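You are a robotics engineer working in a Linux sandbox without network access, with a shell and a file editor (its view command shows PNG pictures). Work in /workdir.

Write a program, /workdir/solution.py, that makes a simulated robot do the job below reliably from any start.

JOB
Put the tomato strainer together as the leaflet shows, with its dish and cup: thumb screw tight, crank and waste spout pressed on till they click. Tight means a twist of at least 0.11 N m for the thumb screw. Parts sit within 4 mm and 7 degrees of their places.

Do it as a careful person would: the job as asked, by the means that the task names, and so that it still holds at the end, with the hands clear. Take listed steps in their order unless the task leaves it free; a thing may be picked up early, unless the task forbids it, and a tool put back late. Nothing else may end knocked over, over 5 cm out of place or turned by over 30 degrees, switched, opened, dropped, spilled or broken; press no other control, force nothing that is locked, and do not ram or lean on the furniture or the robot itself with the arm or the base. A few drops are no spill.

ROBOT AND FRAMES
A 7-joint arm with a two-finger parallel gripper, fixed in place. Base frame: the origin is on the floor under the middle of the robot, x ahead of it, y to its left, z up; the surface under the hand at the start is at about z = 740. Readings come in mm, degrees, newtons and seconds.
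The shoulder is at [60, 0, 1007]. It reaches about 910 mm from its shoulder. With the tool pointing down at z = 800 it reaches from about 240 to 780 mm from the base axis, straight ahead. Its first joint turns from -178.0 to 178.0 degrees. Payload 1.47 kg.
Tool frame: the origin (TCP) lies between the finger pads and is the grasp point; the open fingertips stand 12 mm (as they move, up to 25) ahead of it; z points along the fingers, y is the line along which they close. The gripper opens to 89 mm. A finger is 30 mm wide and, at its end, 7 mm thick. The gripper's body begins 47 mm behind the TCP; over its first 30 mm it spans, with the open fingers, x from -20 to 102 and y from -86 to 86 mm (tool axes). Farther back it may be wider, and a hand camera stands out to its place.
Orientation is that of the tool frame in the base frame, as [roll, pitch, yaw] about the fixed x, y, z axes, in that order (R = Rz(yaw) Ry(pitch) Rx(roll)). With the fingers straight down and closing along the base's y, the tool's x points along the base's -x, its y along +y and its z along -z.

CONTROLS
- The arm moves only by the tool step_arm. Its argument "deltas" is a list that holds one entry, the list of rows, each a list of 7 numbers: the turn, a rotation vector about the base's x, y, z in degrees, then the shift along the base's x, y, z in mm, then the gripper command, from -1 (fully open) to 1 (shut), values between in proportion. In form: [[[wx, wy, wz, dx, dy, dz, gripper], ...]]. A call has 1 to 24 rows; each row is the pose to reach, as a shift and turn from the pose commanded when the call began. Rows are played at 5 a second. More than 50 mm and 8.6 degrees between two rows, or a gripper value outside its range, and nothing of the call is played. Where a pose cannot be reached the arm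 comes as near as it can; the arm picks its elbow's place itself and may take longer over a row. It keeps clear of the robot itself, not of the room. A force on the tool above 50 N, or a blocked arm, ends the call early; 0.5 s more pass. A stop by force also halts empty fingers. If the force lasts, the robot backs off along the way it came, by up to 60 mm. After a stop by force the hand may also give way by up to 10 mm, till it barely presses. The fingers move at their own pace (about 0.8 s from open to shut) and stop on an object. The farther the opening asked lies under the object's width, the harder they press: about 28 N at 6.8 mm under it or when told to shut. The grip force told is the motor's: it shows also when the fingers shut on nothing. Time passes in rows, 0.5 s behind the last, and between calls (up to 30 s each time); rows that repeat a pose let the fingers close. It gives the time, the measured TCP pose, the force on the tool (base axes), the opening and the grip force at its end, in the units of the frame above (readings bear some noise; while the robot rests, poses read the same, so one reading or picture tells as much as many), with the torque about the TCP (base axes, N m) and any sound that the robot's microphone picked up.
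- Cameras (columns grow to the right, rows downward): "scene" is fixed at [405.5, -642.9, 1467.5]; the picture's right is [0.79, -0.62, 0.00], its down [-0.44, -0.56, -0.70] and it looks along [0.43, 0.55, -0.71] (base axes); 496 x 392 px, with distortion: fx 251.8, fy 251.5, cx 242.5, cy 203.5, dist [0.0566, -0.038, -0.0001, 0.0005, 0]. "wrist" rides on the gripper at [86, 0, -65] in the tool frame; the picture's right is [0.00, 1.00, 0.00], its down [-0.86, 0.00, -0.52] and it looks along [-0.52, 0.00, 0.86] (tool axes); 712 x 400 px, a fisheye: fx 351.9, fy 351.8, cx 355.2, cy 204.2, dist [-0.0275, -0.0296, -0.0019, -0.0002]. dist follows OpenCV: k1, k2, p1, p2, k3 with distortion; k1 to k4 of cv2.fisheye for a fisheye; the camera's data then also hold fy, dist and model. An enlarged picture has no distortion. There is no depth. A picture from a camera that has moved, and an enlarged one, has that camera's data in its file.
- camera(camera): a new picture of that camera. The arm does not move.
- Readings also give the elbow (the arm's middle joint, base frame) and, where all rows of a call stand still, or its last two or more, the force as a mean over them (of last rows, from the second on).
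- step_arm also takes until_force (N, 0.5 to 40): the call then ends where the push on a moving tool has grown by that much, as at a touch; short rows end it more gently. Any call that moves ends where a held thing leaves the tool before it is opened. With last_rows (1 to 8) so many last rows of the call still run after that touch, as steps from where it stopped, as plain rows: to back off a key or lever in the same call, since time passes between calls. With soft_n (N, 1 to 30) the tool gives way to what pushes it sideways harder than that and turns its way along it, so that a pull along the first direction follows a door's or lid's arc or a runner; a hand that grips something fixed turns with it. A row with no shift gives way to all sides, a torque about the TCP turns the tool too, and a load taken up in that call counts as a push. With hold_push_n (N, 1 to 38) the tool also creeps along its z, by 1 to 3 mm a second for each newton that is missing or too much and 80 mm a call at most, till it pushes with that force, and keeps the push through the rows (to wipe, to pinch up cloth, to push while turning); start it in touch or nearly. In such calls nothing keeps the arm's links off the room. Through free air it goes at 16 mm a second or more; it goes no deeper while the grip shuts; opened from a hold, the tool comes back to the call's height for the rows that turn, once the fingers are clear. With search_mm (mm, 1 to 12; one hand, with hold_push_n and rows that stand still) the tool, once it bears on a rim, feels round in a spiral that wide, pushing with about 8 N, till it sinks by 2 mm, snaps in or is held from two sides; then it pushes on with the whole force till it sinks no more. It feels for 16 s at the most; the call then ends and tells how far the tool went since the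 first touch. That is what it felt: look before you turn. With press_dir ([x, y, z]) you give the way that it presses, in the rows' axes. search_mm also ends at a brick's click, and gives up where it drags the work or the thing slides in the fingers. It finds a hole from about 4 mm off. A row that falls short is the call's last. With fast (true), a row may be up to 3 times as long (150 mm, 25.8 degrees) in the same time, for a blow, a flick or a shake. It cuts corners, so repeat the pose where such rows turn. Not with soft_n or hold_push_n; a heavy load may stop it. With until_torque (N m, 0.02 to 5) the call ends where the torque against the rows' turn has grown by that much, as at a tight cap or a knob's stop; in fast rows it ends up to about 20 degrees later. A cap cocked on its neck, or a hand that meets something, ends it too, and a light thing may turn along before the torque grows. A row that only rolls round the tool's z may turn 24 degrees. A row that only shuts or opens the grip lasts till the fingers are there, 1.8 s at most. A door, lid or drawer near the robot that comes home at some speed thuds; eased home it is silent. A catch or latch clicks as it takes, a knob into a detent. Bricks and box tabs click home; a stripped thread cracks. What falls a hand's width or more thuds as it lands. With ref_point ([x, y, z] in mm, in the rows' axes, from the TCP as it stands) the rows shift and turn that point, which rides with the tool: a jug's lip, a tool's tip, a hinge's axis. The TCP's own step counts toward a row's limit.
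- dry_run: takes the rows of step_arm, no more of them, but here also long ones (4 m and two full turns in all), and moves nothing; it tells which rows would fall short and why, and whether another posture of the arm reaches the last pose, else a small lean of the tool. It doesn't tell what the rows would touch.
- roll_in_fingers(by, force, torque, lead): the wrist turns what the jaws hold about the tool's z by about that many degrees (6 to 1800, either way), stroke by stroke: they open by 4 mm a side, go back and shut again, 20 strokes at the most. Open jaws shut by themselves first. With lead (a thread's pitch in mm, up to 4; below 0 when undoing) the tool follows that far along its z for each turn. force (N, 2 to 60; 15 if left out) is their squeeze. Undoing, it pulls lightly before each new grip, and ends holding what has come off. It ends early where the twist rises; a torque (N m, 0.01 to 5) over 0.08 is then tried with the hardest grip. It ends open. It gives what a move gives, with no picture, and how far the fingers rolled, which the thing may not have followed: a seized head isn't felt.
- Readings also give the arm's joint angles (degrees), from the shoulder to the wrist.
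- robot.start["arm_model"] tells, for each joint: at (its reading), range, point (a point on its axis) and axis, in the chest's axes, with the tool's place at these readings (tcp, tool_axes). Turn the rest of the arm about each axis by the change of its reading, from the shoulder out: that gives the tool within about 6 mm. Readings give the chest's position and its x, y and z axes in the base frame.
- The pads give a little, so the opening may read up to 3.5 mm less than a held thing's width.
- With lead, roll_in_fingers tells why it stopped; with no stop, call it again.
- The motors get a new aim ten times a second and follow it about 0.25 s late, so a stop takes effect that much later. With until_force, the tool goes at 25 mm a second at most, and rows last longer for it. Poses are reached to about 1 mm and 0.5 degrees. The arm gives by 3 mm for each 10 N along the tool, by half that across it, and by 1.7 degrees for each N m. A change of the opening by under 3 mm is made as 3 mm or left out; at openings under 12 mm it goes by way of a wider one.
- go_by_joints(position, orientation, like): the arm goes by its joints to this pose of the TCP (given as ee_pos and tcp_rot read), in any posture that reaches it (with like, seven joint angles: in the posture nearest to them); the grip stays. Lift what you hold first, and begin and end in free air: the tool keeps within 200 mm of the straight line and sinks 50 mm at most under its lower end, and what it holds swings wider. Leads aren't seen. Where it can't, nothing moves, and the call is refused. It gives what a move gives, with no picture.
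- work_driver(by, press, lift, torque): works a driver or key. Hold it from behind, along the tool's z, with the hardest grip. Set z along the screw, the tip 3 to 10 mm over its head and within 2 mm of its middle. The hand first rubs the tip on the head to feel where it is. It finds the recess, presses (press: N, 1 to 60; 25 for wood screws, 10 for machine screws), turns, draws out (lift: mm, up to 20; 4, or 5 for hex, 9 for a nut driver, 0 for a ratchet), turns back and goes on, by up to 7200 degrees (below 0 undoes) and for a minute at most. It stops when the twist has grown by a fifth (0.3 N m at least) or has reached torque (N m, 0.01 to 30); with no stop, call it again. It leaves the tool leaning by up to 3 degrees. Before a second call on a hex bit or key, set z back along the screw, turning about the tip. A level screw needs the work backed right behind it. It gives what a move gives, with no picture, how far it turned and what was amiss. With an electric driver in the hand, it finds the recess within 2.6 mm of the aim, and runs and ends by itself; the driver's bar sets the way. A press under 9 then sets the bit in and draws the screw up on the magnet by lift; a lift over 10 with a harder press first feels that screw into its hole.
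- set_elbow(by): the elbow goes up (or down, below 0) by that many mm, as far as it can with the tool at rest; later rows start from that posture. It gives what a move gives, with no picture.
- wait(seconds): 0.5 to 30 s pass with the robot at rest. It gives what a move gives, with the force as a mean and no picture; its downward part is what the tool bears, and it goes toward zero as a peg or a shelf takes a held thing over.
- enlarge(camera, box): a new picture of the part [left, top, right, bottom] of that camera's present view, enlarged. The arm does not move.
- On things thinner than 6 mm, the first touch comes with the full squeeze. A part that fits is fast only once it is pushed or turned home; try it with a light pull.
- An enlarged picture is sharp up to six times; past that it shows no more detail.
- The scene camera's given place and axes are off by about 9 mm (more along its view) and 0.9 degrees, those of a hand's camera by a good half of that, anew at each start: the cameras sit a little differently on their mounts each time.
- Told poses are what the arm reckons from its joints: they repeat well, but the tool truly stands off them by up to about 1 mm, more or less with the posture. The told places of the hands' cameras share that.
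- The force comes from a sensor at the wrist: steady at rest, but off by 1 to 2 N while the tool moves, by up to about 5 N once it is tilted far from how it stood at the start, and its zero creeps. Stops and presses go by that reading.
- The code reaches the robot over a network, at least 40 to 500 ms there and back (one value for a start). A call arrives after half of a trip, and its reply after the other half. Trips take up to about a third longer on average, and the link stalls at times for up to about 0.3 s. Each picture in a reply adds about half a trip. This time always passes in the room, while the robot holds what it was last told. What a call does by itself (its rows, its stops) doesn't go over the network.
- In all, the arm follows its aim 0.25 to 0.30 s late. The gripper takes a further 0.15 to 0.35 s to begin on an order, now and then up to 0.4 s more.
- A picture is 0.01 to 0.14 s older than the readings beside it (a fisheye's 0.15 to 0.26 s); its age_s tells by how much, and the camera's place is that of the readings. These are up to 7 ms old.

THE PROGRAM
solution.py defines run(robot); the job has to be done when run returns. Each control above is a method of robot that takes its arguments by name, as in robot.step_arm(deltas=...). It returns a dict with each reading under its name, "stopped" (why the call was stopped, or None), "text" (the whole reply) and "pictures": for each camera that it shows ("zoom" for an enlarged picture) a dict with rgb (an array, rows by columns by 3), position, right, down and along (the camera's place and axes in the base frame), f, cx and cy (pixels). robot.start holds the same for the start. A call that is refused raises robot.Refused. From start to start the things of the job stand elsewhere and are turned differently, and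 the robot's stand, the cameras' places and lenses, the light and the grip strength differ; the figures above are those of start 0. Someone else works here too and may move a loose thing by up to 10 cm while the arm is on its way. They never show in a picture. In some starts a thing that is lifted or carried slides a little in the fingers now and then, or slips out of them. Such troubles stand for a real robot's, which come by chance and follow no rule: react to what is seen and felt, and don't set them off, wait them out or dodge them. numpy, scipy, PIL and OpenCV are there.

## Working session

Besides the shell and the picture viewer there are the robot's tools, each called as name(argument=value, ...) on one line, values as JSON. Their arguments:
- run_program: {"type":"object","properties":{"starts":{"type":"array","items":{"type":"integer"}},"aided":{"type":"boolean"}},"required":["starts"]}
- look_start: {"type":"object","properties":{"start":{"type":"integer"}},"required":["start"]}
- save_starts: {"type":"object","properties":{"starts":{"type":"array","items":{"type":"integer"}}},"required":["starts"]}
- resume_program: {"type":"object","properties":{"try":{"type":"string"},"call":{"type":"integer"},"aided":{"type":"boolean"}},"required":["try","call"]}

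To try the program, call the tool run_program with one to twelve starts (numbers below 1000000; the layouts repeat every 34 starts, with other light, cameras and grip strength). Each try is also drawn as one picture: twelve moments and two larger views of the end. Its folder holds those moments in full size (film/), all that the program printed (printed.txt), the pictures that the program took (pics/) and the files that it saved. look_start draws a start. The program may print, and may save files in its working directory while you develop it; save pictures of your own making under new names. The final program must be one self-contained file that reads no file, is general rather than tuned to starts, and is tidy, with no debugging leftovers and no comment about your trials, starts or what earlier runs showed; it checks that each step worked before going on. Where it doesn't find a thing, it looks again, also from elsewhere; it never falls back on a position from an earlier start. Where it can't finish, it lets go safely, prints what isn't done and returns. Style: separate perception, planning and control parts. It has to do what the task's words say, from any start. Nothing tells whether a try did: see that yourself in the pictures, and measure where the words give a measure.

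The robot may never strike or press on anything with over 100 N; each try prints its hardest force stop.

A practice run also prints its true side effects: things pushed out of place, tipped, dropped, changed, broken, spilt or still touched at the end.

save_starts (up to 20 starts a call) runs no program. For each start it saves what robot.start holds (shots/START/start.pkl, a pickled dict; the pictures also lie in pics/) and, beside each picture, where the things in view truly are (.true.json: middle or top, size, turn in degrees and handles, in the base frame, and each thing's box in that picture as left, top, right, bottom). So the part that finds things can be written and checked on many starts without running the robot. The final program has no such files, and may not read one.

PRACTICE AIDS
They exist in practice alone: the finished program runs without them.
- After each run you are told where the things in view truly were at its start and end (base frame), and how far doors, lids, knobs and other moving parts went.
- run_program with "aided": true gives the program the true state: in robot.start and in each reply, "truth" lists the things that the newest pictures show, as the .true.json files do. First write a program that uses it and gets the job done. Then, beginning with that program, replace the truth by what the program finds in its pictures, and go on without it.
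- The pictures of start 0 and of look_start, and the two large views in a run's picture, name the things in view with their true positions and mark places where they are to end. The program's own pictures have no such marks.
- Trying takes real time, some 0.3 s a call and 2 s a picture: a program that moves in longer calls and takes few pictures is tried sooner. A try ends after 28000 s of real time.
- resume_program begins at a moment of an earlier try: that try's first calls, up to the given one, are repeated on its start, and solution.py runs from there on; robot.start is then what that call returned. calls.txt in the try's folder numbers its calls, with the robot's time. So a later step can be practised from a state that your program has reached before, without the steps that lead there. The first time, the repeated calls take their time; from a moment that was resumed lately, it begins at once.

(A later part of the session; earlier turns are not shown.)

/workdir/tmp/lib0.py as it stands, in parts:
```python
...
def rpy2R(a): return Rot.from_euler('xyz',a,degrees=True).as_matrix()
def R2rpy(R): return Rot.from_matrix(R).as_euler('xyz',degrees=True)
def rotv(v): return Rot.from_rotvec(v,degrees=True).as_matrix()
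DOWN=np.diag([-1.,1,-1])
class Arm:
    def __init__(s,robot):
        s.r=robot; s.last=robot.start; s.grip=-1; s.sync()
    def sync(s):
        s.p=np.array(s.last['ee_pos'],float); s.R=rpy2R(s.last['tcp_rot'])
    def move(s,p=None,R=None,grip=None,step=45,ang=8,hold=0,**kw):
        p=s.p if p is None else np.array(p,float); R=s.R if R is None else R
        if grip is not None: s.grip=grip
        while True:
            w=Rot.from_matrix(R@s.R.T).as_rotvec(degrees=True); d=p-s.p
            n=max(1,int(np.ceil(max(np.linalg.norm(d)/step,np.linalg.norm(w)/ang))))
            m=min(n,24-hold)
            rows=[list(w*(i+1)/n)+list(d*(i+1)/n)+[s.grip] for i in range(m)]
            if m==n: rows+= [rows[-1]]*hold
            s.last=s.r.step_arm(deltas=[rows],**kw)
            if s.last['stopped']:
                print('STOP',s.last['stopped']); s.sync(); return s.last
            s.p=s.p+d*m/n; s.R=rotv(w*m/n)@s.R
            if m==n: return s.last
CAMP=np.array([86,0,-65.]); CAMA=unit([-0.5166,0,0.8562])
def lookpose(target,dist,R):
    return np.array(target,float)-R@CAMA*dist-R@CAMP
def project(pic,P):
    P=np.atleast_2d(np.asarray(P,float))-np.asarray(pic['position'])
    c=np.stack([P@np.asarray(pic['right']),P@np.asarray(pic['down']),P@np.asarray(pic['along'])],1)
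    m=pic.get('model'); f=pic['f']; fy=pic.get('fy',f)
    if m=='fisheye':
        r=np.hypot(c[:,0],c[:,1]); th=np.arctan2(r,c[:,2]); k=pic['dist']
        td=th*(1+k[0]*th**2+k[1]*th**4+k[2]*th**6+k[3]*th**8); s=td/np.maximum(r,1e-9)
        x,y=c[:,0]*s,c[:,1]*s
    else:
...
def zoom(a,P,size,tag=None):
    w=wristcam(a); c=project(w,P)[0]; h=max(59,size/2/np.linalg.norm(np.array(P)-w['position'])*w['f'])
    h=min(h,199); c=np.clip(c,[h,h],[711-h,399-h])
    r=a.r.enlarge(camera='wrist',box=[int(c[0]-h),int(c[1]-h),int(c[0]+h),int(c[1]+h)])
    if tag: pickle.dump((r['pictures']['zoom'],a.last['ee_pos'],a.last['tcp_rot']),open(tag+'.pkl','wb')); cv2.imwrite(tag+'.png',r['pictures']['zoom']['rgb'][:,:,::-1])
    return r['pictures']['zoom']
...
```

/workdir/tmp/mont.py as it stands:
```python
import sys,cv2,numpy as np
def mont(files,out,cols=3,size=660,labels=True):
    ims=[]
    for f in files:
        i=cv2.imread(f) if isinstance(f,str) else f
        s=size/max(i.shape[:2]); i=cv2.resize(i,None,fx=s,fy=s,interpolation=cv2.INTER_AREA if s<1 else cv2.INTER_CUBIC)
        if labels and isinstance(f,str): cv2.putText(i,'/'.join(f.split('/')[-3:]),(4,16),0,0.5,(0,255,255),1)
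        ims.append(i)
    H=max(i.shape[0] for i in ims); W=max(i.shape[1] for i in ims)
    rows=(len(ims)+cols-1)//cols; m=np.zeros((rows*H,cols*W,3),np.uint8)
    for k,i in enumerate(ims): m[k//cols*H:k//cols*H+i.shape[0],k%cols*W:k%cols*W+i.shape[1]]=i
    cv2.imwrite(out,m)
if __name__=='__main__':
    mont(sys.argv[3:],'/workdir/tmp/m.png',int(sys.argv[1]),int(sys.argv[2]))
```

View /workdir/tmp/m.png

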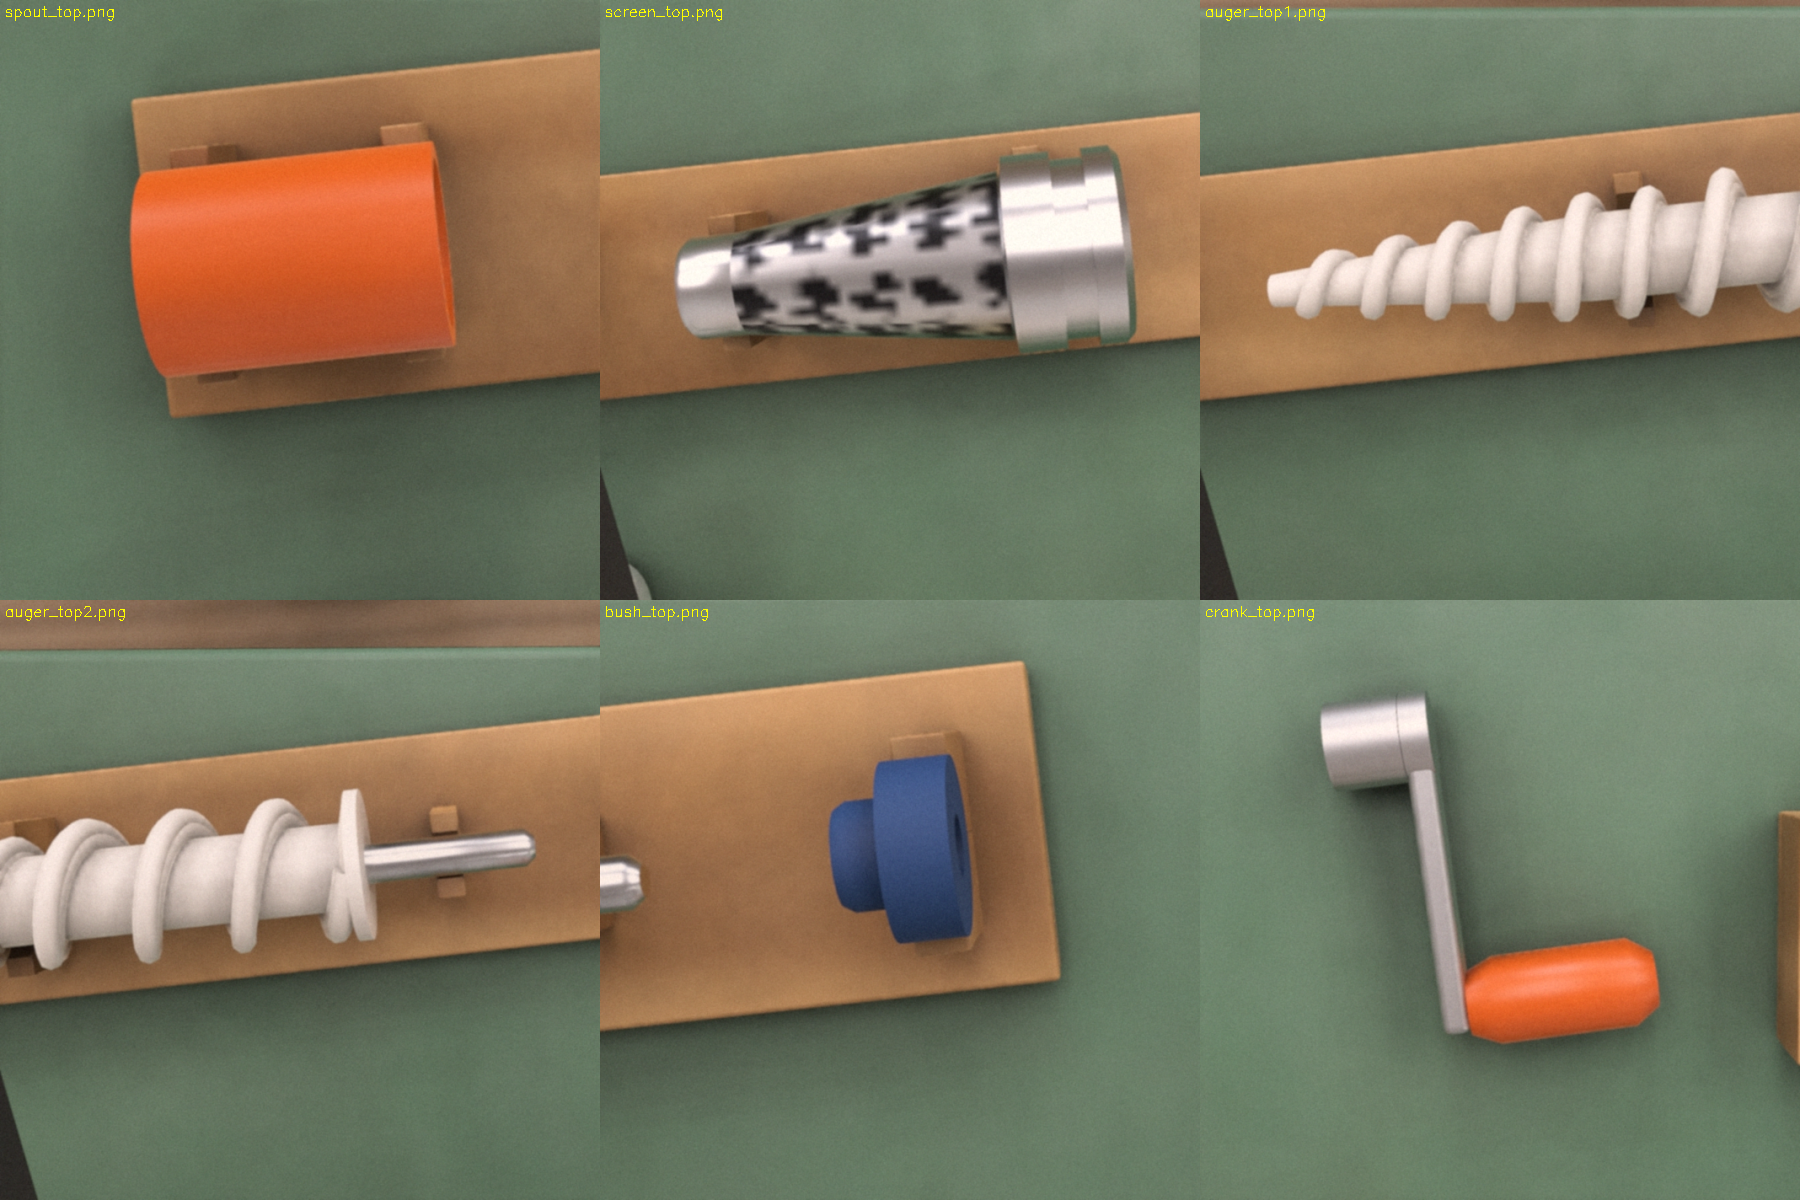

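```bash
cd /workdir; python3 -c "
import json,pickle,numpy as np
names=None
D={}
for i in range(20):
    t={}
    for c in ('scene','wrist'):
        for o in json.load(open(f'shots/{i}/pics/000_{c}.true.json'))['things']: t[o['name']]=o
    D[i]=t
names=sorted({n for t in D.values() for n in t})
for n in names:
    print(n)
    for i in range(20):
        o=D[i].get(n)
        if o: print('  ',i,o['centre'],o['size'],o['yaw'],o['tilt'],o['foot_top_z'],{k:v for k,v in o.items() if k not in('name','centre','size','yaw','tilt','foot_top_z','box')})
" | sed 's/\.0//g'; python3 -c "
import pickle
for i in range(20):
    d=pickle.load(open(f'/workdir/shots/{i}/start.pkl','rb'))
    print(i,d['ee_pos'],d['tcp_rot'],d['joint angles'],d['chest position'],d['pictures']['scene']['position'],d['pictures']['wrist']['f'],d['pictures']['wrist']['rgb'].shape)
"
```

```text
drying rest
   0 [476, -72, 763] [555, 64, 46] -84 0 [740, 786] {}
   1 [466, -55, 763] [555, 64, 46] -91 0 [740, 786] {}
   2 [471, 42, 763] [555, 64, 46] -92 0 [740, 786] {}
   4 [456, -34, 763] [555, 64, 46] -89 0 [740, 786] {}
   5 [475, 64, 763] [555, 64, 46] -91 0 [740, 786] {}
   7 [481, -97, 763] [555, 64, 46] -89 0 [740, 786] {}
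   9 [380, -48, 763] [555, 64, 46] -94 0 [740, 786] {}
   11 [472, -121, 763] [555, 64, 46] -93 0 [740, 786] {}
   18 [392, -7, 763] [555, 64, 46] -97 0 [740, 786] {}
peg block
   6 [450, 422, 752] [112, 60, 24] -90 0 [740, 764] {}
   7 [500, 422, 752] [112, 60, 24] -90 0 [740, 764] {}
   14 [400, 372, 752] [112, 60, 24] -90 0 [740, 764] {}
   16 [400, 472, 752] [112, 60, 24] -90 0 [740, 764] {}
   19 [400, 522, 752] [112, 60, 24] -90 0 [740, 764] {}
pulp dish
   0 [632, -317, 761] [90, 108, 42] -166 0 [740, 782] {}
   1 [576, -297, 761] [90, 108, 42] 93 0 [740, 782] {}
   2 [599, -318, 761] [90, 108, 42] 87 0 [740, 782] {}
   3 [537, -316, 761] [90, 108, 42] -171 0 [740, 782] {}
   4 [590, -169, 761] [90, 108, 42] 41 0 [740, 782] {}
   5 [709, -252, 761] [90, 108, 42] -30 0 [740, 782] {}
   6 [575, -250, 761] [90, 108, 42] -116 0 [740, 782] {}
   7 [647, -261, 761] [90, 108, 42] -136 0 [740, 782] {}
   8 [654, -94, 761] [90, 108, 42] 39 0 [740, 782] {}
   9 [570, -246, 761] [90, 108, 42] -171 0 [740, 782] {}
   10 [485, -432, 761] [90, 108, 42] 163 0 [740, 782] {}
   11 [639, -362, 761] [90, 108, 42] 97 0 [740, 782] {}
   12 [631, -186, 761] [90, 108, 42] -17 0 [740, 782] {}
   13 [609, -225, 761] [90, 108, 42] -85 0 [740, 782] {}
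   14 [644, -404, 761] [90, 108, 42] -7 0 [740, 782] {}
   15 [611, -227, 761] [90, 108, 42] 132 0 [740, 782] {}
   16 [616, -338, 761] [90, 108, 42] 175 0 [740, 782] {}
   17 [621, -132, 761] [90, 108, 42] -9 0 [740, 782] {}
   18 [556, -249, 761] [90, 108, 42] 171 0 [740, 782] {}
   19 [635, -181, 761] [90, 108, 42] 25 0 [740, 782] {}
shaft bushing
   0 [451, 181, 786] [32, 32, 21] -84 90 [770, 802] {}
   1 [470, 199, 786] [32, 32, 21] -91 90 [770, 802] {}
   2 [481, 296, 786] [32, 32, 21] -92 90 [770, 802] {}
   3 [364, 231, 786] [32, 32, 21] -91 90 [770, 802] {}
   4 [450, 220, 786] [32, 32, 21] -89 90 [770, 802] {}
   5 [480, 318, 786] [32, 32, 21] -91 90 [770, 802] {}
   6 [418, 163, 786] [32, 32, 21] -87 90 [770, 802] {}
   7 [478, 157, 786] [32, 32, 21] -90 90 [770, 802] {}
   8 [479, 323, 786] [32, 32, 21] -88 90 [770, 802] {}
   9 [399, 205, 786] [32, 32, 21] -95 90 [770, 802] {}
   10 [354, 183, 786] [32, 32, 21] -88 90 [770, 802] {}
   11 [484, 132, 786] [32, 32, 21] -93 90 [770, 802] {}
   12 [357, 289, 786] [32, 32, 21] -82 90 [770, 802] {}
   13 [439, 381, 786] [32, 32, 21] -93 90 [770, 802] {}
   14 [411, 57, 786] [32, 32, 21] -93 90 [770, 802] {}
   15 [407, 225, 786] [32, 32, 21] -89 90 [770, 802] {}
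   16 [417, 180, 786] [32, 32, 21] -92 90 [770, 802] {}
   17 [483, 200, 786] [32, 32, 21] -87 90 [770, 802] {}
   18 [425, 245, 786] [32, 32, 21] -98 90 [770, 802] {}
   19 [402, 245, 786] [32, 32, 21] -88 90 [770, 802] {}
skins cup
   0 [684, -179, 766] [56, 55, 52] 142 0 [740, 792] {}
   1 [706, -237, 766] [56, 55, 52] 78 0 [740, 792] {}
   2 [457, -328, 766] [56, 55, 52] -38 0 [740, 792] {}
   3 [656, 27, 766] [56, 55, 52] -140 0 [740, 792] {}
   4 [770, 188, 766] [56, 55, 52] -144 0 [740, 792] {}
   5 [624, -59, 766] [56, 55, 52] 152 0 [740, 792] {}
   6 [597, -386, 766] [56, 55, 52] 85 0 [740, 792] {}
   7 [527, -444, 766] [56, 55, 52] 66 0 [740, 792] {}
   8 [727, 122, 766] [56, 55, 52] -71 0 [740, 792] {}
   9 [566, -94, 766] [56, 55, 52] 97 0 [740, 792] {}
   10 [507, -213, 766] [56, 55, 52] 166 0 [740, 792] {}
   11 [565, -114, 766] [56, 55, 52] 10 0 [740, 792] {}
   12 [547, -353, 766] [56, 55, 52] -162 0 [740, 792] {}
   13 [672, -110, 766] [56, 55, 52] -4 0 [740, 792] {}
   14 [585, -266, 766] [56, 55, 52] 97 0 [740, 792] {}
   15 [550, -97, 766] [56, 55, 52] 114 0 [740, 792] {}
   16 [508, -298, 766] [56, 55, 52] 35 0 [740, 792] {}
   17 [683, -322, 766] [56, 55, 52] -80 0 [740, 792] {}
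   18 [568, -47, 766] [56, 55, 52] 118 0 [740, 792] {}
   19 [675, 191, 766] [56, 55, 52] -88 0 [740, 792] {}
strainer auger
   0 [466, 24, 787] [38, 38, 227] -84 90 [768, 806] {}
   1 [468, 41, 787] [38, 38, 227] -91 90 [768, 806] {}
   2 [475, 138, 787] [38, 38, 227] -92 90 [768, 806] {}
   3 [362, 73, 787] [38, 38, 227] -91 90 [768, 806] {}
   4 [453, 62, 787] [38, 38, 227] -89 90 [768, 806] {}
   5 [477, 160, 787] [38, 38, 227] -91 90 [768, 806] {}
   6 [425, 5, 787] [38, 38, 227] -87 90 [768, 806] {}
   7 [480, -1, 787] [38, 38, 227] -89 90 [768, 806] {}
   8 [484, 165, 787] [38, 38, 227] -88 90 [768, 806] {}
   9 [387, 48, 787] [38, 38, 227] -94 90 [768, 806] {}
   10 [360, 25, 787] [38, 38, 227] -88 90 [768, 806] {}
   11 [476, -25, 787] [38, 38, 227] -93 90 [768, 806] {}
   12 [381, 133, 787] [38, 38, 227] -81 90 [768, 806] {}
   13 [430, 223, 787] [38, 38, 227] -93 90 [768, 806] {}
   14 [403, -101, 787] [38, 38, 227] -93 90 [768, 806] {}
   15 [409, 67, 787] [38, 38, 227] -89 90 [768, 806] {}
   16 [411, 22, 787] [38, 38, 227] -92 90 [768, 806] {}
   17 [493, 42, 787] [38, 38, 227] -87 90 [768, 806] {}
   18 [405, 88, 787] [38, 38, 227] -98 90 [768, 806] {}
   19 [408, 87, 787] [38, 38, 227] -88 90 [768, 806] {}
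strainer crank
   0 [482, 343, 751] [90, 22, 72] -173 90 [740, 762] {}
   1 [487, 284, 751] [90, 22, 72] -175 90 [740, 762] {}
   2 [555, 432, 751] [90, 22, 72] 179 90 [740, 762] {}
   3 [478, 346, 751] [90, 22, 72] -165 90 [740, 762] {}
   4 [463, 337, 751] [90, 22, 72] 166 90 [740, 762] {}
   5 [424, 422, 751] [90, 22, 72] 161 90 [740, 762] {}
   6 [561, 295, 751] [90, 22, 72] 173 90 [740, 762] {}
   7 [489, 292, 751] [90, 22, 72] 161 90 [740, 762] {}
   8 [466, 425, 751] [90, 22, 72] 170 90 [740, 762] {}
   9 [508, 359, 751] [90, 22, 72] 149 90 [740, 762] {}
   10 [393, 298, 751] [90, 22, 72] -159 90 [740, 762] {}
   11 [522, 237, 751] [90, 22, 72] -174 90 [740, 762] {}
   12 [419, 379, 751] [90, 22, 72] 166 90 [740, 762] {}
   13 [451, 476, 751] [90, 22, 72] -159 90 [740, 762] {}
   14 [400, 194, 751] [90, 22, 72] -163 90 [740, 762] {}
   15 [510, 336, 751] [90, 22, 72] -173 90 [740, 762] {}
   16 [384, 288, 751] [90, 22, 72] 169 90 [740, 762] {}
   17 [512, 313, 751] [90, 22, 72] 172 90 [740, 762] {}
   18 [509, 454, 751] [90, 22, 72] -156 90 [740, 762] {}
   19 [386, 340, 751] [90, 22, 72] 167 90 [740, 762] {}
strainer hopper
   0 [690, 402, 784] [117, 117, 88] 4 0 [740, 828] {}
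   1 [847, 288, 784] [117, 117, 88] -150 0 [740, 828] {}
   2 [739, 200, 784] [117, 117, 88] 38 0 [740, 828] {}
   3 [715, 408, 784] [117, 117, 88] -155 0 [740, 828] {}
   4 [752, 476, 784] [117, 117, 88] -121 0 [740, 828] {}
   5 [761, 419, 784] [117, 117, 88] 100 0 [740, 828] {}
   6 [720, 319, 784] [117, 117, 88] 116 0 [740, 828] {}
   7 [764, 126, 784] [117, 117, 88] 18 0 [740, 828] {}
   8 [762, 413, 784] [117, 117, 88] 93 0 [740, 828] {}
   9 [673, 246, 784] [117, 117, 88] 113 0 [740, 828] {}
   10 [694, 387, 784] [117, 117, 88] -4 0 [740, 828] {}
   11 [805, 356, 784] [117, 117, 88] -56 0 [740, 828] {}
   12 [658, 208, 784] [117, 117, 88] 99 0 [740, 828] {}
   13 [628, 544, 784] [117, 117, 88] -115 0 [740, 828] {}
   14 [681, 171, 784] [117, 117, 88] 97 0 [740, 828] {}
   15 [660, 361, 784] [117, 117, 88] -2 0 [740, 828] {}
   16 [658, 279, 784] [117, 117, 88] -48 0 [740, 828] {}
   17 [814, 411, 784] [117, 117, 88] 72 0 [740, 828] {}
   18 [637, 643, 784] [117, 117, 88] 142 0 [740, 828] {}
   19 [705, 535, 784] [117, 117, 88] -105 0 [740, 828] {}
strainer plunger
   0 [647, 278, 804] [39, 39, 129] 173 0 [740, 869] {}
   1 [650, 327, 804] [39, 39, 129] -28 0 [740, 869] {}
   2 [754, 434, 804] [39, 39, 129] -58 0 [740, 869] {}
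   3 [574, 368, 804] [39, 39, 129] -11 0 [740, 869] {}
   4 [451, 639, 804] [39, 39, 129] -140 0 [740, 869] {}
   5 [516, 456, 804] [39, 39, 129] 168 0 [740, 869] {}
   6 [459, 578, 804] [39, 39, 129] 50 0 [740, 869] {}
   7 [666, 270, 804] [39, 39, 129] -69 0 [740, 869] {}
   8 [642, 470, 804] [39, 39, 129] 180 0 [740, 869] {}
   9 [525, 551, 804] [39, 39, 129] -85 0 [740, 869] {}
   10 [569, 303, 804] [39, 39, 129] 5 0 [740, 869] {}
   11 [559, 488, 804] [39, 39, 129] -126 0 [740, 869] {}
   12 [624, 418, 804] [39, 39, 129] -100 0 [740, 869] {}
   13 [405, 641, 808] [39, 39, 129] -92 0 [744, 873] {}
   14 [708, 294, 804] [39, 39, 129] -152 0 [740, 869] {}
   15 [434, 576, 804] [39, 39, 129] 121 0 [740, 869] {}
   16 [524, 314, 804] [39, 39, 129] 25 0 [740, 869] {}
   17 [464, 423, 804] [39, 39, 129] -141 0 [740, 869] {}
   18 [740, 406, 804] [39, 39, 129] -105 0 [740, 869] {}
   19 [544, 617, 804] [39, 39, 129] 33 0 [740, 869] {}
strainer screen
   0 [488, -188, 786] [50, 50, 110] -84 90 [761, 811] {}
   1 [464, -172, 786] [50, 50, 110] -91 90 [761, 811] {}
   2 [466, -75, 786] [50, 50, 110] -92 90 [761, 811] {}
   3 [359, -140, 786] [50, 50, 110] -91 90 [761, 811] {}
   4 [458, -152, 786] [50, 50, 110] -89 90 [761, 811] {}
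   5 [473, -54, 786] [50, 50, 110] -91 90 [761, 811] {}
   6 [435, -208, 786] [50, 50, 110] -87 90 [761, 811] {}
   7 [483, -214, 786] [50, 50, 110] -89 90 [761, 811] {}
   8 [491, -48, 786] [50, 50, 110] -88 90 [761, 811] {}
   9 [371, -165, 786] [50, 50, 110] -94 90 [761, 811] {}
   10 [367, -188, 786] [50, 50, 110] -88 90 [761, 811] {}
   11 [467, -239, 786] [50, 50, 110] -93 90 [761, 811] {}
   12 [413, -78, 786] [50, 50, 110] -81 90 [761, 811] {}
   13 [418, 10, 786] [50, 50, 110] -93 90 [761, 811] {}
   14 [393, -314, 786] [50, 50, 110] -93 90 [761, 811] {}
   15 [411, -147, 786] [50, 50, 110] -89 90 [761, 811] {}
   16 [403, -192, 786] [50, 50, 110] -92 90 [761, 811] {}
   17 [506, -171, 786] [50, 50, 110] -86 90 [761, 811] {}
   18 [377, -123, 786] [50, 50, 110] -97 90 [761, 811] {}
   19 [417, -126, 786] [50, 50, 110] -88 90 [761, 811] {}
thumb screw
   0 [529, 583, 752] [25, 25, 38] -28 90 [740, 765] {}
   1 [530, 590, 752] [25, 25, 38] 23 90 [740, 765] {}
   2 [687, 327, 752] [25, 25, 38] -67 90 [740, 765] {}
   3 [534, 543, 752] [25, 25, 38] -147 90 [740, 765] {}
   4 [583, 385, 752] [25, 25, 38] 13 90 [740, 765] {}
   5 [628, 539, 752] [25, 25, 38] 173 90 [740, 765] {}
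   6 [531, 188, 752] [25, 25, 38] 20 90 [740, 765] {}
   7 [646, 412, 752] [25, 25, 38] -148 90 [740, 765] {}
   8 [562, 648, 752] [25, 25, 38] 144 90 [740, 765] {}
   9 [551, 451, 752] [25, 25, 38] -69 90 [740, 765] {}
   10 [498, 562, 752] [25, 25, 38] 89 90 [740, 765] {}
   11 [842, 141, 752] [25, 25, 38] 80 90 [740, 765] {}
   12 [419, 664, 752] [25, 25, 38] -164 90 [740, 765] {}
   13 [400, 743, 752] [25, 25, 38] -55 90 [740, 765] {}
   14 [503, 205, 752] [25, 25, 38] 72 90 [740, 765] {}
   15 [495, 496, 752] [25, 25, 38] 171 90 [737, 767] {}
   16 [492, 399, 752] [25, 25, 38] -29 90 [740, 765] {}
   17 [644, 339, 752] [25, 25, 38] 149 90 [740, 765] {}
   18 [516, 366, 752] [25, 25, 38] 0 90 [740, 765] {}
   19 [499, 427, 752] [25, 25, 38] -177 90 [740, 765] {}
waste spout
   0 [500, -313, 786] [36, 36, 50] -111 90 [768, 804] {}
   1 [462, -297, 786] [36, 36, 50] -117 90 [768, 804] {}
   2 [461, -200, 786] [36, 36, 50] -119 90 [768, 804] {}
   3 [357, -265, 786] [36, 36, 50] -117 90 [768, 804] {}
   4 [461, -277, 786] [36, 36, 50] -115 90 [768, 804] {}
   5 [470, -179, 786] [36, 36, 50] -118 90 [768, 804] {}
   6 [441, -333, 786] [36, 36, 50] -114 90 [768, 804] {}
   7 [484, -339, 786] [36, 36, 50] -116 90 [768, 804] {}
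   8 [496, -173, 786] [36, 36, 50] -114 90 [768, 804] {}
   9 [362, -290, 786] [36, 36, 50] -121 90 [768, 804] {}
   10 [371, -313, 786] [36, 36, 50] -115 90 [768, 804] {}
   11 [461, -364, 786] [36, 36, 50] -119 90 [768, 804] {}
   12 [431, -202, 786] [36, 36, 50] -108 90 [768, 804] {}
   13 [411, -114, 786] [36, 36, 50] -120 90 [768, 804] {}
   14 [387, -439, 786] [36, 36, 50] -119 90 [768, 804] {}
   15 [413, -272, 786] [36, 36, 50] -116 90 [768, 804] {}
   16 [399, -317, 786] [36, 36, 50] -118 90 [768, 804] {}
   17 [514, -296, 786] [36, 36, 50] -113 90 [768, 804] {}
   18 [361, -247, 786] [36, 36, 50] -124 90 [768, 804] {}
   19 [422, -251, 786] [36, 36, 50] -114 90 [768, 804] {}
0 [391.6, -16.0, 1048.4] [180.0, 0.0, -180.0] [81.3, -63.1, -49.0, 126.3, -43.4, 101.8, -137.1] [0.0, -0.1, 1007.0] [ 405.5 -642.9 1467.5] 351.9 (400, 712, 3)
1 [406.9, -123.9, 1065.9] [-180.0, 0.1, 179.9] [-99.5, -48.8, 52.6, 119.2, 36.9, 94.4, 124.6] [-0.1, 0.1, 1007.2] [ 225.   493.1 1307.1] 351.9 (400, 712, 3)
2 [428.0, -113.1, 1115.0] [179.8, 0.1, -179.9] [-36.9, -18.1, 16.0, 110.3, 5.1, 87.2, 157.9] [-0.2, -0.2, 1007.0] [ 401.7  492.4 1466.4] 351.9 (400, 712, 3)
3 [475.7, 242.1, 1135.6] [-179.9, 0.0, 179.9] [22.3, 2.4, 8.2, 86.4, -0.4, 91.3, -149.4] [0.1, -0.1, 1006.9] [ 225.3  492.8 1307.5] 351.9 (400, 712, 3)
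4 [371.2, -143.9, 1082.6] [180.0, 0.0, 179.9] [-95.1, -46.0, 45.6, 120.8, 31.0, 94.4, 122.9] [-0.0, 0.1, 1006.9] [ 400.5  495.1 1464.8] 351.9 (400, 712, 3)
5 [430.8, 14.1, 1146.8] [-180.0, -0.1, 179.9] [84.7, -42.1, -50.1, 103.7, -32.0, 104.0, -145.4] [-0.0, -0.2, 1006.9] [ 227.1  496.  1466.7] 351.9 (400, 712, 3)
6 [468.1, 228.2, 1126.8] [-180.0, 0.0, 179.9] [28.4, -0.9, 0.9, 91.7, 0.0, 89.2, -150.7] [0.1, 0.1, 1006.8] [ 227.5 -493.2 1308.8] 351.9 (400, 712, 3)
7 [428.7, 182.6, 1077.2] [-180.0, 0.2, 179.9] [84.6, -21.6, -48.0, 112.3, -16.1, 82.7, -139.2] [0.0, 0.0, 1007.1] [ 406.1 -642.2 1308.6] 351.9 (400, 712, 3)
8 [183.8, 309.1, 1057.3] [-180.0, 0.0, -180.0] [67.8, -28.5, 0.3, 128.9, 0.2, 79.7, -111.9] [0.1, 0.0, 1007.0] [ 400.4  493.4 1465.7] 351.9 (400, 712, 3)
9 [427.1, -211.5, 1107.1] [-180.0, 0.0, 179.9] [-40.2, -10.3, 9.1, 104.8, 1.6, 85.3, 148.7] [0.1, 0.1, 1007.1] [  58.7 -494.  1309.5] 351.9 (400, 712, 3)
10 [361.0, 152.1, 1143.1] [-180.0, 0.0, 180.0] [70.7, -30.8, -29.8, 111.6, -14.8, 95.6, -136.9] [0.1, -0.1, 1006.9] [  59.  -497.1 1468. ] 351.9 (400, 712, 3)
11 [389.9, 36.8, 1062.5] [-180.0, 0.0, 179.9] [75.1, -48.7, -45.0, 125.8, -32.1, 92.6, -139.9] [-0.0, 0.0, 1006.8] [ 398.3  643.  1466. ] 351.9 (400, 712, 3)
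12 [204.2, 380.5, 1149.2] [-180.0, 0.0, -180.0] [68.1, -11.7, 1.0, 99.4, 0.2, 92.4, -110.9] [0.1, 0.0, 1007.0] [ 397.1  496.4 1464.7] 351.9 (400, 712, 3)
13 [153.8, 341.8, 1111.4] [179.9, 0.0, 179.9] [74.0, -23.3, 0.5, 116.0, 0.2, 87.2, -105.5] [0.0, 0.0, 1007.0] [ 404.9 -491.8 1468.1] 351.9 (400, 712, 3)
14 [395.9, 357.7, 1098.3] [-180.0, 0.0, -180.0] [45.5, 2.9, 1.4, 92.0, -0.1, 85.1, -133.1] [-0.1, 0.1, 1007.0] [  52.9  643.6 1465.9] 351.9 (400, 712, 3)
15 [431.0, 257.3, 1108.1] [179.9, 0.1, 180.0] [34.9, -4.8, -0.1, 99.2, 0.0, 85.6, -145.2] [-0.2, 0.1, 1006.9] [  56.3  492.8 1308.2] 351.9 (400, 712, 3)
16 [350.4, 302.5, 1118.7] [180.0, 0.0, -180.0] [46.5, -10.7, -0.3, 103.4, -0.1, 87.2, -133.8] [-0.1, 0.1, 1007.0] [ 224.3 -492.3 1467.3] 351.9 (400, 712, 3)
17 [333.0, 321.4, 1125.0] [-180.0, 0.0, -180.0] [48.1, -10.0, 1.4, 101.8, 0.2, 88.2, -130.6] [-0.1, -0.0, 1007.1] [ 225.1 -491.1 1309. ] 351.9 (400, 712, 3)
18 [394.1, 71.7, 1135.0] [180.0, 0.0, 179.9] [83.6, -42.5, -43.3, 111.1, -28.2, 101.1, -137.0] [-0.2, -0.1, 1007.0] [ 223.6  642.2 1467.1] 351.9 (400, 712, 3)
19 [228.1, 384.5, 1073.9] [180.0, 0.0, 179.9] [65.9, -11.5, 0.5, 111.6, 0.1, 79.9, -113.7] [0.1, 0.0, 1007.0] [ 400.6  495.8 1464.6] 351.9 (400, 712, 3)
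```

```bash
cd /workdir; python3 -c "
import pickle,numpy as np
np.set_printoptions(precision=4,suppress=True,linewidth=200)
from scipy.spatial.transform import Rotation as Rot
for i in range(0,20,3):
    d=pickle.load(open(f'/workdir/shots/{i}/start.pkl','rb'))
    w=d['pictures']['wrist']; s=d['pictures']['scene']
    R=Rot.from_euler('xyz',d['tcp_rot'],degrees=True).as_matrix()
    print(i,w['f'],w['fy'],w['cx'],w['cy'],w['dist'],R.T@(w['position']-d['ee_pos']),R.T@w['along'],R.T@w['right'],s['f'],s['cx'],s['cy'])
    m=d['arm_model']
    # bring to zero configuration
    P=np.array(m['point']);A=np.array(m['axis']);q=np.array(m['at']);t=np.array(m['tcp']);T=np.array(m['tool_axes']).T
    for j in range(7):
        r=Rot.from_rotvec(-A[j]/np.linalg.norm(A[j])*q[j],degrees=True).as_matrix()
        P[j+1:]=(P[j+1:]-P[j])@r.T+P[j];A[j+1:]=A[j+1:]@r.T;t=r@(t-P[j])+P[j];T=r@T
    if i in(0,3): print(P.round(1),A.round(3),t,T,m['range'],sep='\n')
"
```

```text
0 351.9 351.8 355.2 204.2 [-0.0275 -0.0296 -0.0019 -0.0002] [ 88.4   1.  -64.4] [-0.5166 -0.0001  0.8562] [-0.0011  1.     -0.0005] 251.8 242.5 203.5
[[ 60.    0.    0. ]
 [ 60.    0.    0. ]
 [ 59.9  -0.  293. ]
 [112.4   0.  293. ]
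 [ 34.8   0.  635.5]
 [ 34.8   0.  635.5]
 [-41.2   0.1 732.5]]
[[ 0.  0.  1.]
 [-0.  1.  0.]
 [-0.  0.  1.]
 [ 0.  1.  0.]
 [-0. -0.  1.]
 [ 0.  1. -0.]
 [-0. -0.  1.]]
[-41.223    0.0393 882.327 ]
[[-1.     -0.0001 -0.0001]
 [ 0.0001 -1.     -0.    ]
 [-0.0001 -0.      1.    ]]
[[-175.0, 175.0], [-116.0, 118.0], [-175.0, 175.0], [-3.0, 181.0], [-175.0, 175.0], [-95.0, 178.0], [-175.0, 175.0]]
3 351.9 351.8 355.2 204.2 [-0.0275 -0.0296 -0.0019 -0.0002] [ 84.3999  -0.2599 -64.4996] [-0.5166  0.0004  0.8562] [ 0.0002  1.     -0.0003] 227.7 242.5 203.5
[[ 60.    0.    0. ]
 [ 60.    0.    0. ]
 [ 60.   -0.  293. ]
 [112.5   0.  293. ]
 [ 35.1  -0.  635.5]
 [ 35.1  -0.  635.5]
 [-40.9   0.  732.5]]
[[ 0.  0.  1.]
 [-0.  1.  0.]
 [ 0. -0.  1.]
 [-0.  1.  0.]
 [ 0.  0.  1.]
 [-0.  1.  0.]
 [-0. -0.  1.]]
[-40.9096   0.0475 882.2743]
[[-1.      0.0002 -0.    ]
 [-0.0002 -1.     -0.0001]
 [-0.     -0.0001  1.    ]]
[[-175.0, 175.0], [-116.0, 118.0], [-175.0, 175.0], [-3.0, 181.0], [-175.0, 175.0], [-95.0, 178.0], [-175.0, 175.0]]
6 351.9 351.8 355.2 204.2 [-0.0275 -0.0296 -0.0019 -0.0002] [ 84.5007   0.3525 -64.2   ] [-0.5173  0.001   0.8559] [-0.0004  1.     -0.0014] 247.7 242.5 203.5
9 351.9 351.8 355.2 204.2 [-0.0275 -0.0296 -0.0019 -0.0002] [ 84.4985  -0.9475 -64.6   ] [-0.5178  0.      0.8555] [0.0008 1.     0.0006] 261.3 242.5 203.5
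12 351.9 351.8 355.2 204.2 [-0.0275 -0.0296 -0.0019 -0.0002] [ 86.4   2.1 -64.4] [-0.5157 -0.0014  0.8567] [-0.0012  1.      0.0008] 247.8 242.5 203.5
15 351.9 351.8 355.2 204.2 [-0.0275 -0.0296 -0.0019 -0.0002] [ 86.8878  -1.3877 -64.3543] [-0.5168 -0.0014  0.856 ] [-0.0011  1.      0.0008] 229.9 242.5 203.5
18 351.9 351.8 355.2 204.2 [-0.0275 -0.0296 -0.0019 -0.0002] [ 88.1016   0.8462 -64.5   ] [-0.5182 -0.0003  0.8552] [0.0002 1.     0.0006] 245.8 242.5 203.5
```

```bash
mkdir -p /workdir/src; cd /workdir
cat > tmp/kin.py <<'E'
import numpy as np
from scipy.spatial.transform import Rotation as Rot
def unit(v):
    v=np.asarray(v,float); return v/np.linalg.norm(v)
def rz(a): c,s=np.cos(a),np.sin(a); return np.array([[c,-s,0],[s,c,0],[0,0,1]])
def ry(a): c,s=np.cos(a),np.sin(a); return np.array([[c,0,s],[0,1,0],[-s,0,c]])
SH=np.array([60,0,1007.])
UP=np.array([52.5,0,293.]); FORE=np.array([-77.5,0,342.5]); HAND=np.array([-76,0,247.])
LIM=np.array([[-175.0,175.0],[-116.0,118.0],[-175.0,175.0],[-3.0,181.0],[-175.0,175.0],[-95.0,178.0],[-175.0,175.0]])
def fk(q):
    q=np.radians(q)
    R3=rz(q[0])@ry(q[1])@rz(q[2]); E=SH+R3@UP
    R4=R3@ry(q[3]); W=E+R4@FORE
    R6=R4@rz(q[4])@ry(q[5]); p=W+R6@HAND
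    return p,R6@rz(q[6]+np.pi),E,W
def ik_all(p,R,q7s=np.arange(-174,175,3.)):
    out=[]
    for q7 in q7s:
        R6=R@rz(-np.radians(q7)-np.pi); W=p-R6@HAND; d=W-SH; L=np.linalg.norm(d)
        a,b=np.linalg.norm(UP),np.linalg.norm(FORE); c=(L*L-a*a-b*b)/(2*a*b)
        if abs(c)>=1: continue
        q4=np.arccos(c)+np.arctan2(UP[0],UP[2])-np.arctan2(FORE[0],FORE[2])
        v=ry(-q4)@UP+FORE       # shoulder->wrist in forearm frame
        e=R6.T@d                # same in hand frame ; rz(q5) ry(q6) e = v
        r=np.hypot(e[0],e[2])
        if abs(v[2])>r: continue
        for s in(1,-1):
            q6=s*np.arccos(v[2]/r)-np.arctan2(e[0],e[2])
            g=ry(q6)@e; q5=np.arctan2(v[1],v[0])-np.arctan2(g[1],g[0])
            R3=R6@ry(-q6)@rz(-q5)@ry(-q4)
            for t in(1,-1):
                q2=t*np.arccos(np.clip(R3[2,2],-1,1)); q1=np.arctan2(t*R3[1,2],t*R3[0,2]); q3=np.arctan2(t*R3[2,1],-t*R3[2,0])
                q=(np.degrees([q1,q2,q3,q4,q5,q6,np.radians(q7)])+180)%360-180
                if np.all(q>LIM[:,0]) and np.all(q<LIM[:,1]): out.append(q)
    return np.array(out).reshape(-1,7)
def best(p,R):
    Q=ik_all(np.array(p,float),R)
    if not len(Q): return None
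    cost=np.array([-fk(q)[2][2]+0.5*abs(q[2])+0.1*abs(q[4])+3*max(0,abs(q[6])-150) for q in Q])
    return Q[cost.argmin()]
if __name__=='__main__':
    np.set_printoptions(precision=1,suppress=True,linewidth=200)
    for q in([81.3,-63.1,-49.0,126.3,-43.4,101.8,-137.1],[78.9,-73.7,-67.6,121.3,-93.3,64.7,-137.0],[175.4,-71.2,-92.2,62.8,-47.5,109.3,-114.7]):
        p,R,E,W=fk(q); print(p,Rot.from_matrix(R).as_euler('xyz',degrees=True),E); print(ik_all(p,R,[q[6]]))
    DOWN=np.diag([-1.,1,-1])
    for z in (752,800,860,920,1000):
        for pitch in (-45,-30,-15,0,15,30,45,60,90):
            R=ry(-np.radians(pitch))@rz(np.pi)@DOWN
            rr=[x for x in range(200,1000,10) if len(ik_all(np.array([x,0,z]),R,np.arange(-170,171,10.)))]
            print(z,pitch,rr[0],rr[-1],best([rr[-1],0,z],R))
E
python3 tmp/kin.py
```

```text
[ 391.   -15.8 1048.1] [-180.    -0.1  180. ] [  62.  -248.9 1170.3]
[[ -98.7   63.1  131.   126.3  -43.4  101.8 -137.1]
 [  81.3  -63.1  -49.   126.3  -43.4  101.8 -137.1]]
[ 604.3 -196.2 1063.6] [179.8  45.  166.8] [  54.6 -279.8 1108.4]
[[-101.1   73.7  112.4  121.3  -93.3   64.7 -137. ]
 [  78.9  -73.7  -67.6  121.3  -93.3   64.7 -137. ]
 [-105.2   63.6  108.8  121.3  -86.7   54.8 -137. ]
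 [  74.8  -63.6  -71.2  121.3  -86.7   54.8 -137. ]]
[495.4 351.2 928.3] [179.9 -27.2 179.2] [ 341.3   30.  1099.5]
[[  23.9  106.8  171.7   62.8 -132.5  153.5 -114.7]
 [-156.1 -106.8   -8.3   62.8 -132.5  153.5 -114.7]
 [  -4.6   71.2   87.8   62.8  -47.5  109.3 -114.7]]
752 -45 200 580 [  0.   72.8  -0.   40.2   0.  111.9   0. ]
752 -30 200 650 [  0.   76.4  -0.   29.7   0.  103.9   0. ]
752 -15 200 710 [ 0.  69.6 -0.  41.3  0.  84.1  0. ]
752 0 200 780 [ 0.  73.  -0.  36.9  0.  70.1  0. ]
752 15 200 840 [ 0.  75.2 -0.  37.4  0.  52.4  0. ]
752 30 260 890 [ 0.  80.6 -0.  34.5  0.  34.9  0. ]
752 45 200 920 [ 0.  85.7  0.  34.2  0.  15.1  0. ]
752 60 200 930 [ 0.  97.4  0.  23.2  0.  -0.6  0. ]
752 90 200 930 [   5.6   95.1  -21.6   26.1 -165.5   29.5 -171. ]
800 -45 200 580 [  0.   68.4  -0.   40.5   0.  116.1   0. ]
800 -30 200 640 [  0.   65.1  -0.   42.7   0.  102.2   0. ]
800 -15 200 710 [ 0.  66.6 -0.  38.9  0.  89.5  0. ]
800 0 200 780 [ 0.  69.7 -0.  35.   0.  75.3  0. ]
800 15 200 840 [ 0.  70.3 -0.  38.6  0.  56.1  0. ]
800 30 260 890 [ 0.  73.2 -0.  40.3  0.  36.5  0. ]
800 45 320 930 [ 0.  83.3  0.  30.7  0.  21.1  0. ]
800 60 200 940 [ 0.  87.   0.  34.4  0.  -1.4  0. ]
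800 90 200 940 [-11.8  92.6  43.7  28.6 154.4  24.4 159. ]
860 -45 200 580 [  0.   66.9  -0.   33.5   0.  124.6   0. ]
860 -30 200 640 [  0.   65.   -0.   33.1   0.  111.9   0. ]
860 -15 200 700 [ 0.  59.7 -0.  41.6  0.  93.7  0. ]
860 0 200 770 [ 0.  61.7 -0.  39.8  0.  78.5  0. ]
860 15 200 840 [ 0.  68.4 -0.  32.3  0.  64.3  0. ]
860 30 220 890 [ 0.  67.8 -0.  40.4  0.  41.8  0. ]
860 45 300 930 [ 0.  73.2  0.  39.4  0.  22.3  0. ]
860 60 200 950 [ 0.  80.5  0.  36.5  0.   3.1  0. ]
860 90 200 950 [  11.4   87.9  -44.    27.1 -158.6   18.9 -156. ]
920 -45 200 570 [  0.   62.   -0.   32.5   0.  130.5   0. ]
920 -30 200 620 [  0.   54.2  -0.   42.6   0.  113.2   0. ]
920 -15 200 690 [  0.   56.6  -0.   37.3   0.  101.1   0. ]
920 0 200 760 [ 0.  58.  -0.  36.7  0.  85.3  0. ]
920 15 200 830 [ 0.  62.5 -0.  33.1  0.  69.3  0. ]
920 30 200 890 [ 0.  67.  -0.  31.9  0.  51.   0. ]
920 45 200 930 [ 0.  68.1 -0.  39.   0.  27.9  0. ]
920 60 340 960 [ 0.  81.5  0.  24.6  0.  13.9  0. ]
920 90 200 950 [  15.    78.9  -42.3   36.2 -167.9   18.4 -150. ]
1000 -45 200 540 [  0.   49.6  -0.   41.5   0.  134.    0. ]
1000 -30 200 600 [  0.   51.7  -0.   33.8   0.  124.5   0. ]
1000 -15 200 660 [  0.   47.6  -0.   39.9   0.  107.5   0. ]
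1000 0 200 730 [ 0.  47.9 -0.  41.2  0.  90.9  0. ]
1000 15 200 810 [ 0.  58.2 -0.  27.6  0.  79.2  0. ]
1000 30 200 870 [ 0.  56.5 -0.  38.   0.  55.6  0. ]
1000 45 200 920 [ 0.  60.4 -0.  39.9  0.  34.7  0. ]
1000 60 200 950 [ 0.  65.1  0.  41.8  0.  13.1  0. ]
1000 90 470 950 [ 174.7  -96.9  -41.    31.8   -1.4  -23.1 -138. ]
```

```bash
cd /workdir; python3 - <<'E'
k=open('tmp/kin.py').read().split("if __name__")[0]
l=open('tmp/lib0.py').read()
l=l[:l.index('class Arm')]+'''
class Arm:
    def __init__(s,robot):
        s.r=robot; s.last=robot.start; s.grip=-1
    @property
    def p(s): return np.array(s.last['ee_pos'],float)
    @property
    def R(s): return rpy2R(s.last['tcp_rot'])
    def move(s,p=None,R=None,grip=None,step=45,ang=8,hold=0,**kw):
        p=s.p if p is None else np.array(p,float); R=s.R if R is None else R
        if grip is not None: s.grip=grip
        while True:
            w=Rot.from_matrix(R@s.R.T).as_rotvec(degrees=True); d=p-s.p
            n=max(1,int(np.ceil(max(np.linalg.norm(d)/step,np.linalg.norm(w)/ang))))
            m=min(n,24-hold)
            rows=[list(w*(i+1)/n)+list(d*(i+1)/n)+[s.grip] for i in range(m)]
            if m==n: rows+= [rows[-1]]*hold
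            s.last=s.r.step_arm(deltas=[rows],**kw)
            if s.last['stopped']:
                print('STOP',s.last['stopped']); return s.last
            if m==n: return s.last
    def joints(s,p,R):
        q=best(p,R)
        if q is None: print('unreachable',p); return None
        s.last=s.r.go_by_joints(position=[float(x) for x in p],orientation=[float(x) for x in R2rpy(R)],like=[float(x) for x in q])
        return s.last
def head(h,lean=0,leandir=None):
    ld=h if leandir is None else leandir
    return rotv(rotv([0,0,ld])@np.array([0,-lean,0.]))@rotv([0,0,h])@np.diag([1.,-1,-1])
'''+l[l.index('CAMP='):]
open('tmp/lib1.py','w').write(k+l)
E
cat tmp/lib1.py > solution.py; cat >> solution.py <<'E'
def run(robot):
    a=Arm(robot)
    r=a.joints([450,0,1050],head(0)); print(r['text'])
    def look(P,dist,R,size,tag,j=False):
        p=lookpose(P,dist,R)
        if best(p,R) is None: print('no',tag,p); return
        if j: a.joints(p,R)
        else: a.move(p,R,hold=2)
        r=a.last
        print(tag,p.round(),r['ee_pos'],r['joint angles'],best(p,R).round())
        zoom(a,P,size,tag)
    look([640,50,760],400,head(0,31),400,'board_all')
    look([640,130,850],260,head(0,31),180,'body_top')
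    look([640,-20,760],300,head(0,31),220,'board_top')
    look([632,-317,760],300,head(-25,31),200,'dish_top')
    look([684,-179,760],300,head(-15,31),100,'cup_top')
    a.move(a.p+[-50,0,100])
    look([690,402,800],320,head(30,31),160,'hopper_top')
    look([529,583,752],260,head(45,31),80,'screw_top')
    look([500,480,752],260,head(45,31),160,'block_top')
    look([482,343,751],260,head(35,31),140,'crank_top')
E
```

```text
(no output)
```

run_program(starts=[0], aided=true)

```text
start 0: the program ran to its end; ended at 28 s after 20 calls; force stops 0; side effects: none; picture: runs/006_start0/film.png
truly, at the start (base frame, mm): pulp dish middle [632.0, -317.0, 761.0], turned -166.0 degrees; skins cup middle [684.0, -179.0, 766.0], turned 142.0 degrees; strainer auger middle [466.0, 24.0, 787.0], turned -84.0 degrees; strainer screen middle [488.0, -188.0, 786.0], turned -84.0 degrees; shaft bushing middle [451.0, 181.0, 786.0], turned -84.0 degrees; strainer hopper middle [690.0, 402.0, 784.0], turned 4.0 degrees; strainer plunger middle [647.0, 278.0, 804.0], turned 173.0 degrees; thumb screw middle [529.0, 583.0, 752.0], turned -28.0 degrees; strainer crank middle [482.0, 343.0, 751.0], turned -173.0 degrees; waste spout middle [500.0, -313.0, 786.0], turned -111.0 degrees; drying rest middle [476.0, -72.0, 763.0], turned -84.0 degrees
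truly, at the end (base frame, mm): pulp dish middle [632.0, -317.0, 761.0], turned -166.0 degrees; skins cup middle [684.0, -179.0, 766.0], turned 142.0 degrees; strainer auger middle [466.0, 24.0, 787.0], turned -84.0 degrees; strainer screen middle [488.0, -188.0, 786.0], turned -84.0 degrees; shaft bushing middle [451.0, 181.0, 786.0], turned -84.0 degrees; strainer hopper middle [690.0, 402.0, 784.0], turned 4.0 degrees; strainer plunger middle [647.0, 278.0, 804.0], turned 173.0 degrees; thumb screw middle [529.0, 583.0, 752.0], turned -28.0 degrees; strainer crank middle [482.0, 343.0, 751.0], turned -173.0 degrees; waste spout middle [500.0, -313.0, 786.0], turned -111.0 degrees; peg block middle [500.0, 472.0, 752.0], turned -90.0 degrees; drying rest middle [476.0, -72.0, 763.0], turned -84.0 degrees
clock: 3.6
ee_pos: [450.3, -0.1, 1049.8]
tcp_rot: [179.9, 0.1, -0.2]
ft_force: [0.1, 0.0, 0.3]
wrist_torque: [0.0, 0.01, 0.0]
finger_gap: 88.8
finger_force: 0.1
joint angles: [-0.1, -17.2, 0.1, 120.9, -0.1, 76.4, 0.2]
elbow: [24.1, -0.2, 1302.0]
chest position: [0.0, -0.1, 1007.0]
chest axes: [[1.0, 0.0, 0.0], [0.0, 1.0, 0.0], [0.0, 0.0, 1.0]]
board_all [ 600.   50. 1060.] [600.3, 50.9, 1060.1] [1.1, -8.7, 4.8, 123.1, -4.2, 34.9, 8.6] [  2.  -9.   4. 123.  -4.  35.   9.]
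body_top [ 600.  130. 1010.] [600.3, 129.9, 1009.7] [3.1, -3.3, 11.8, 125.3, -14.8, 28.6, 26.2] [ 13.  -3.   2. 125. -16.  29.  27.]
board_top [600. -20. 960.] [600.0, -20.6, 960.4] [-2.1, -2.3, -0.1, 133.8, 3.9, 17.5, -5.6] [-11.  -2.   9. 134.   5.  18.  -6.]
dish_top [ 596. -300.  960.] [596.3, -300.1, 960.0] [-16.9, 11.0, -12.8, 117.6, 12.7, 20.9, -14.5] [-32.  11.   3. 118.   5.  21.  -9.]
cup_top [ 646. -169.  960.] [645.7, -169.1, 960.6] [-7.1, 9.9, -9.1, 119.0, 5.4, 20.1, -5.2] [-14.  10.  -2. 119.   2.  20.  -3.]
hopper_top [ 656.  382. 1020.] [656.0, 383.1, 1020.1] [21.2, 25.6, 14.7, 87.0, -12.7, 38.0, 10.9] [36. 25. -4. 88.  0. 37.  3.]
screw_top [501. 555. 912.] [500.8, 554.7, 911.9] [39.9, 32.2, 13.8, 95.0, -24.7, 24.2, 24.5] [ 51.  31.   1.  96. -10.  23.  15.]
block_top [472. 452. 912.] [472.1, 451.4, 912.0] [29.1, 15.7, 17.9, 120.7, -19.6, 13.9, 17.9] [ 50.  15.  -3. 121.  -3.  13.   6.]
crank_top [449. 320. 911.] [449.5, 320.4, 911.3] [22.1, -3.1, 17.0, 143.9, -7.3, 8.4, 11.0] [ 37.  -3.   2. 144. -12.   8.  15.]
```

```bash
cd /workdir/runs/006_start0; python3 ../../tmp/mont.py 3 660 board_all.png body_top.png board_top.png dish_top.png cup_top.png hopper_top.png screw_top.png block_top.png crank_top.png
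```

```text
(no output)
```

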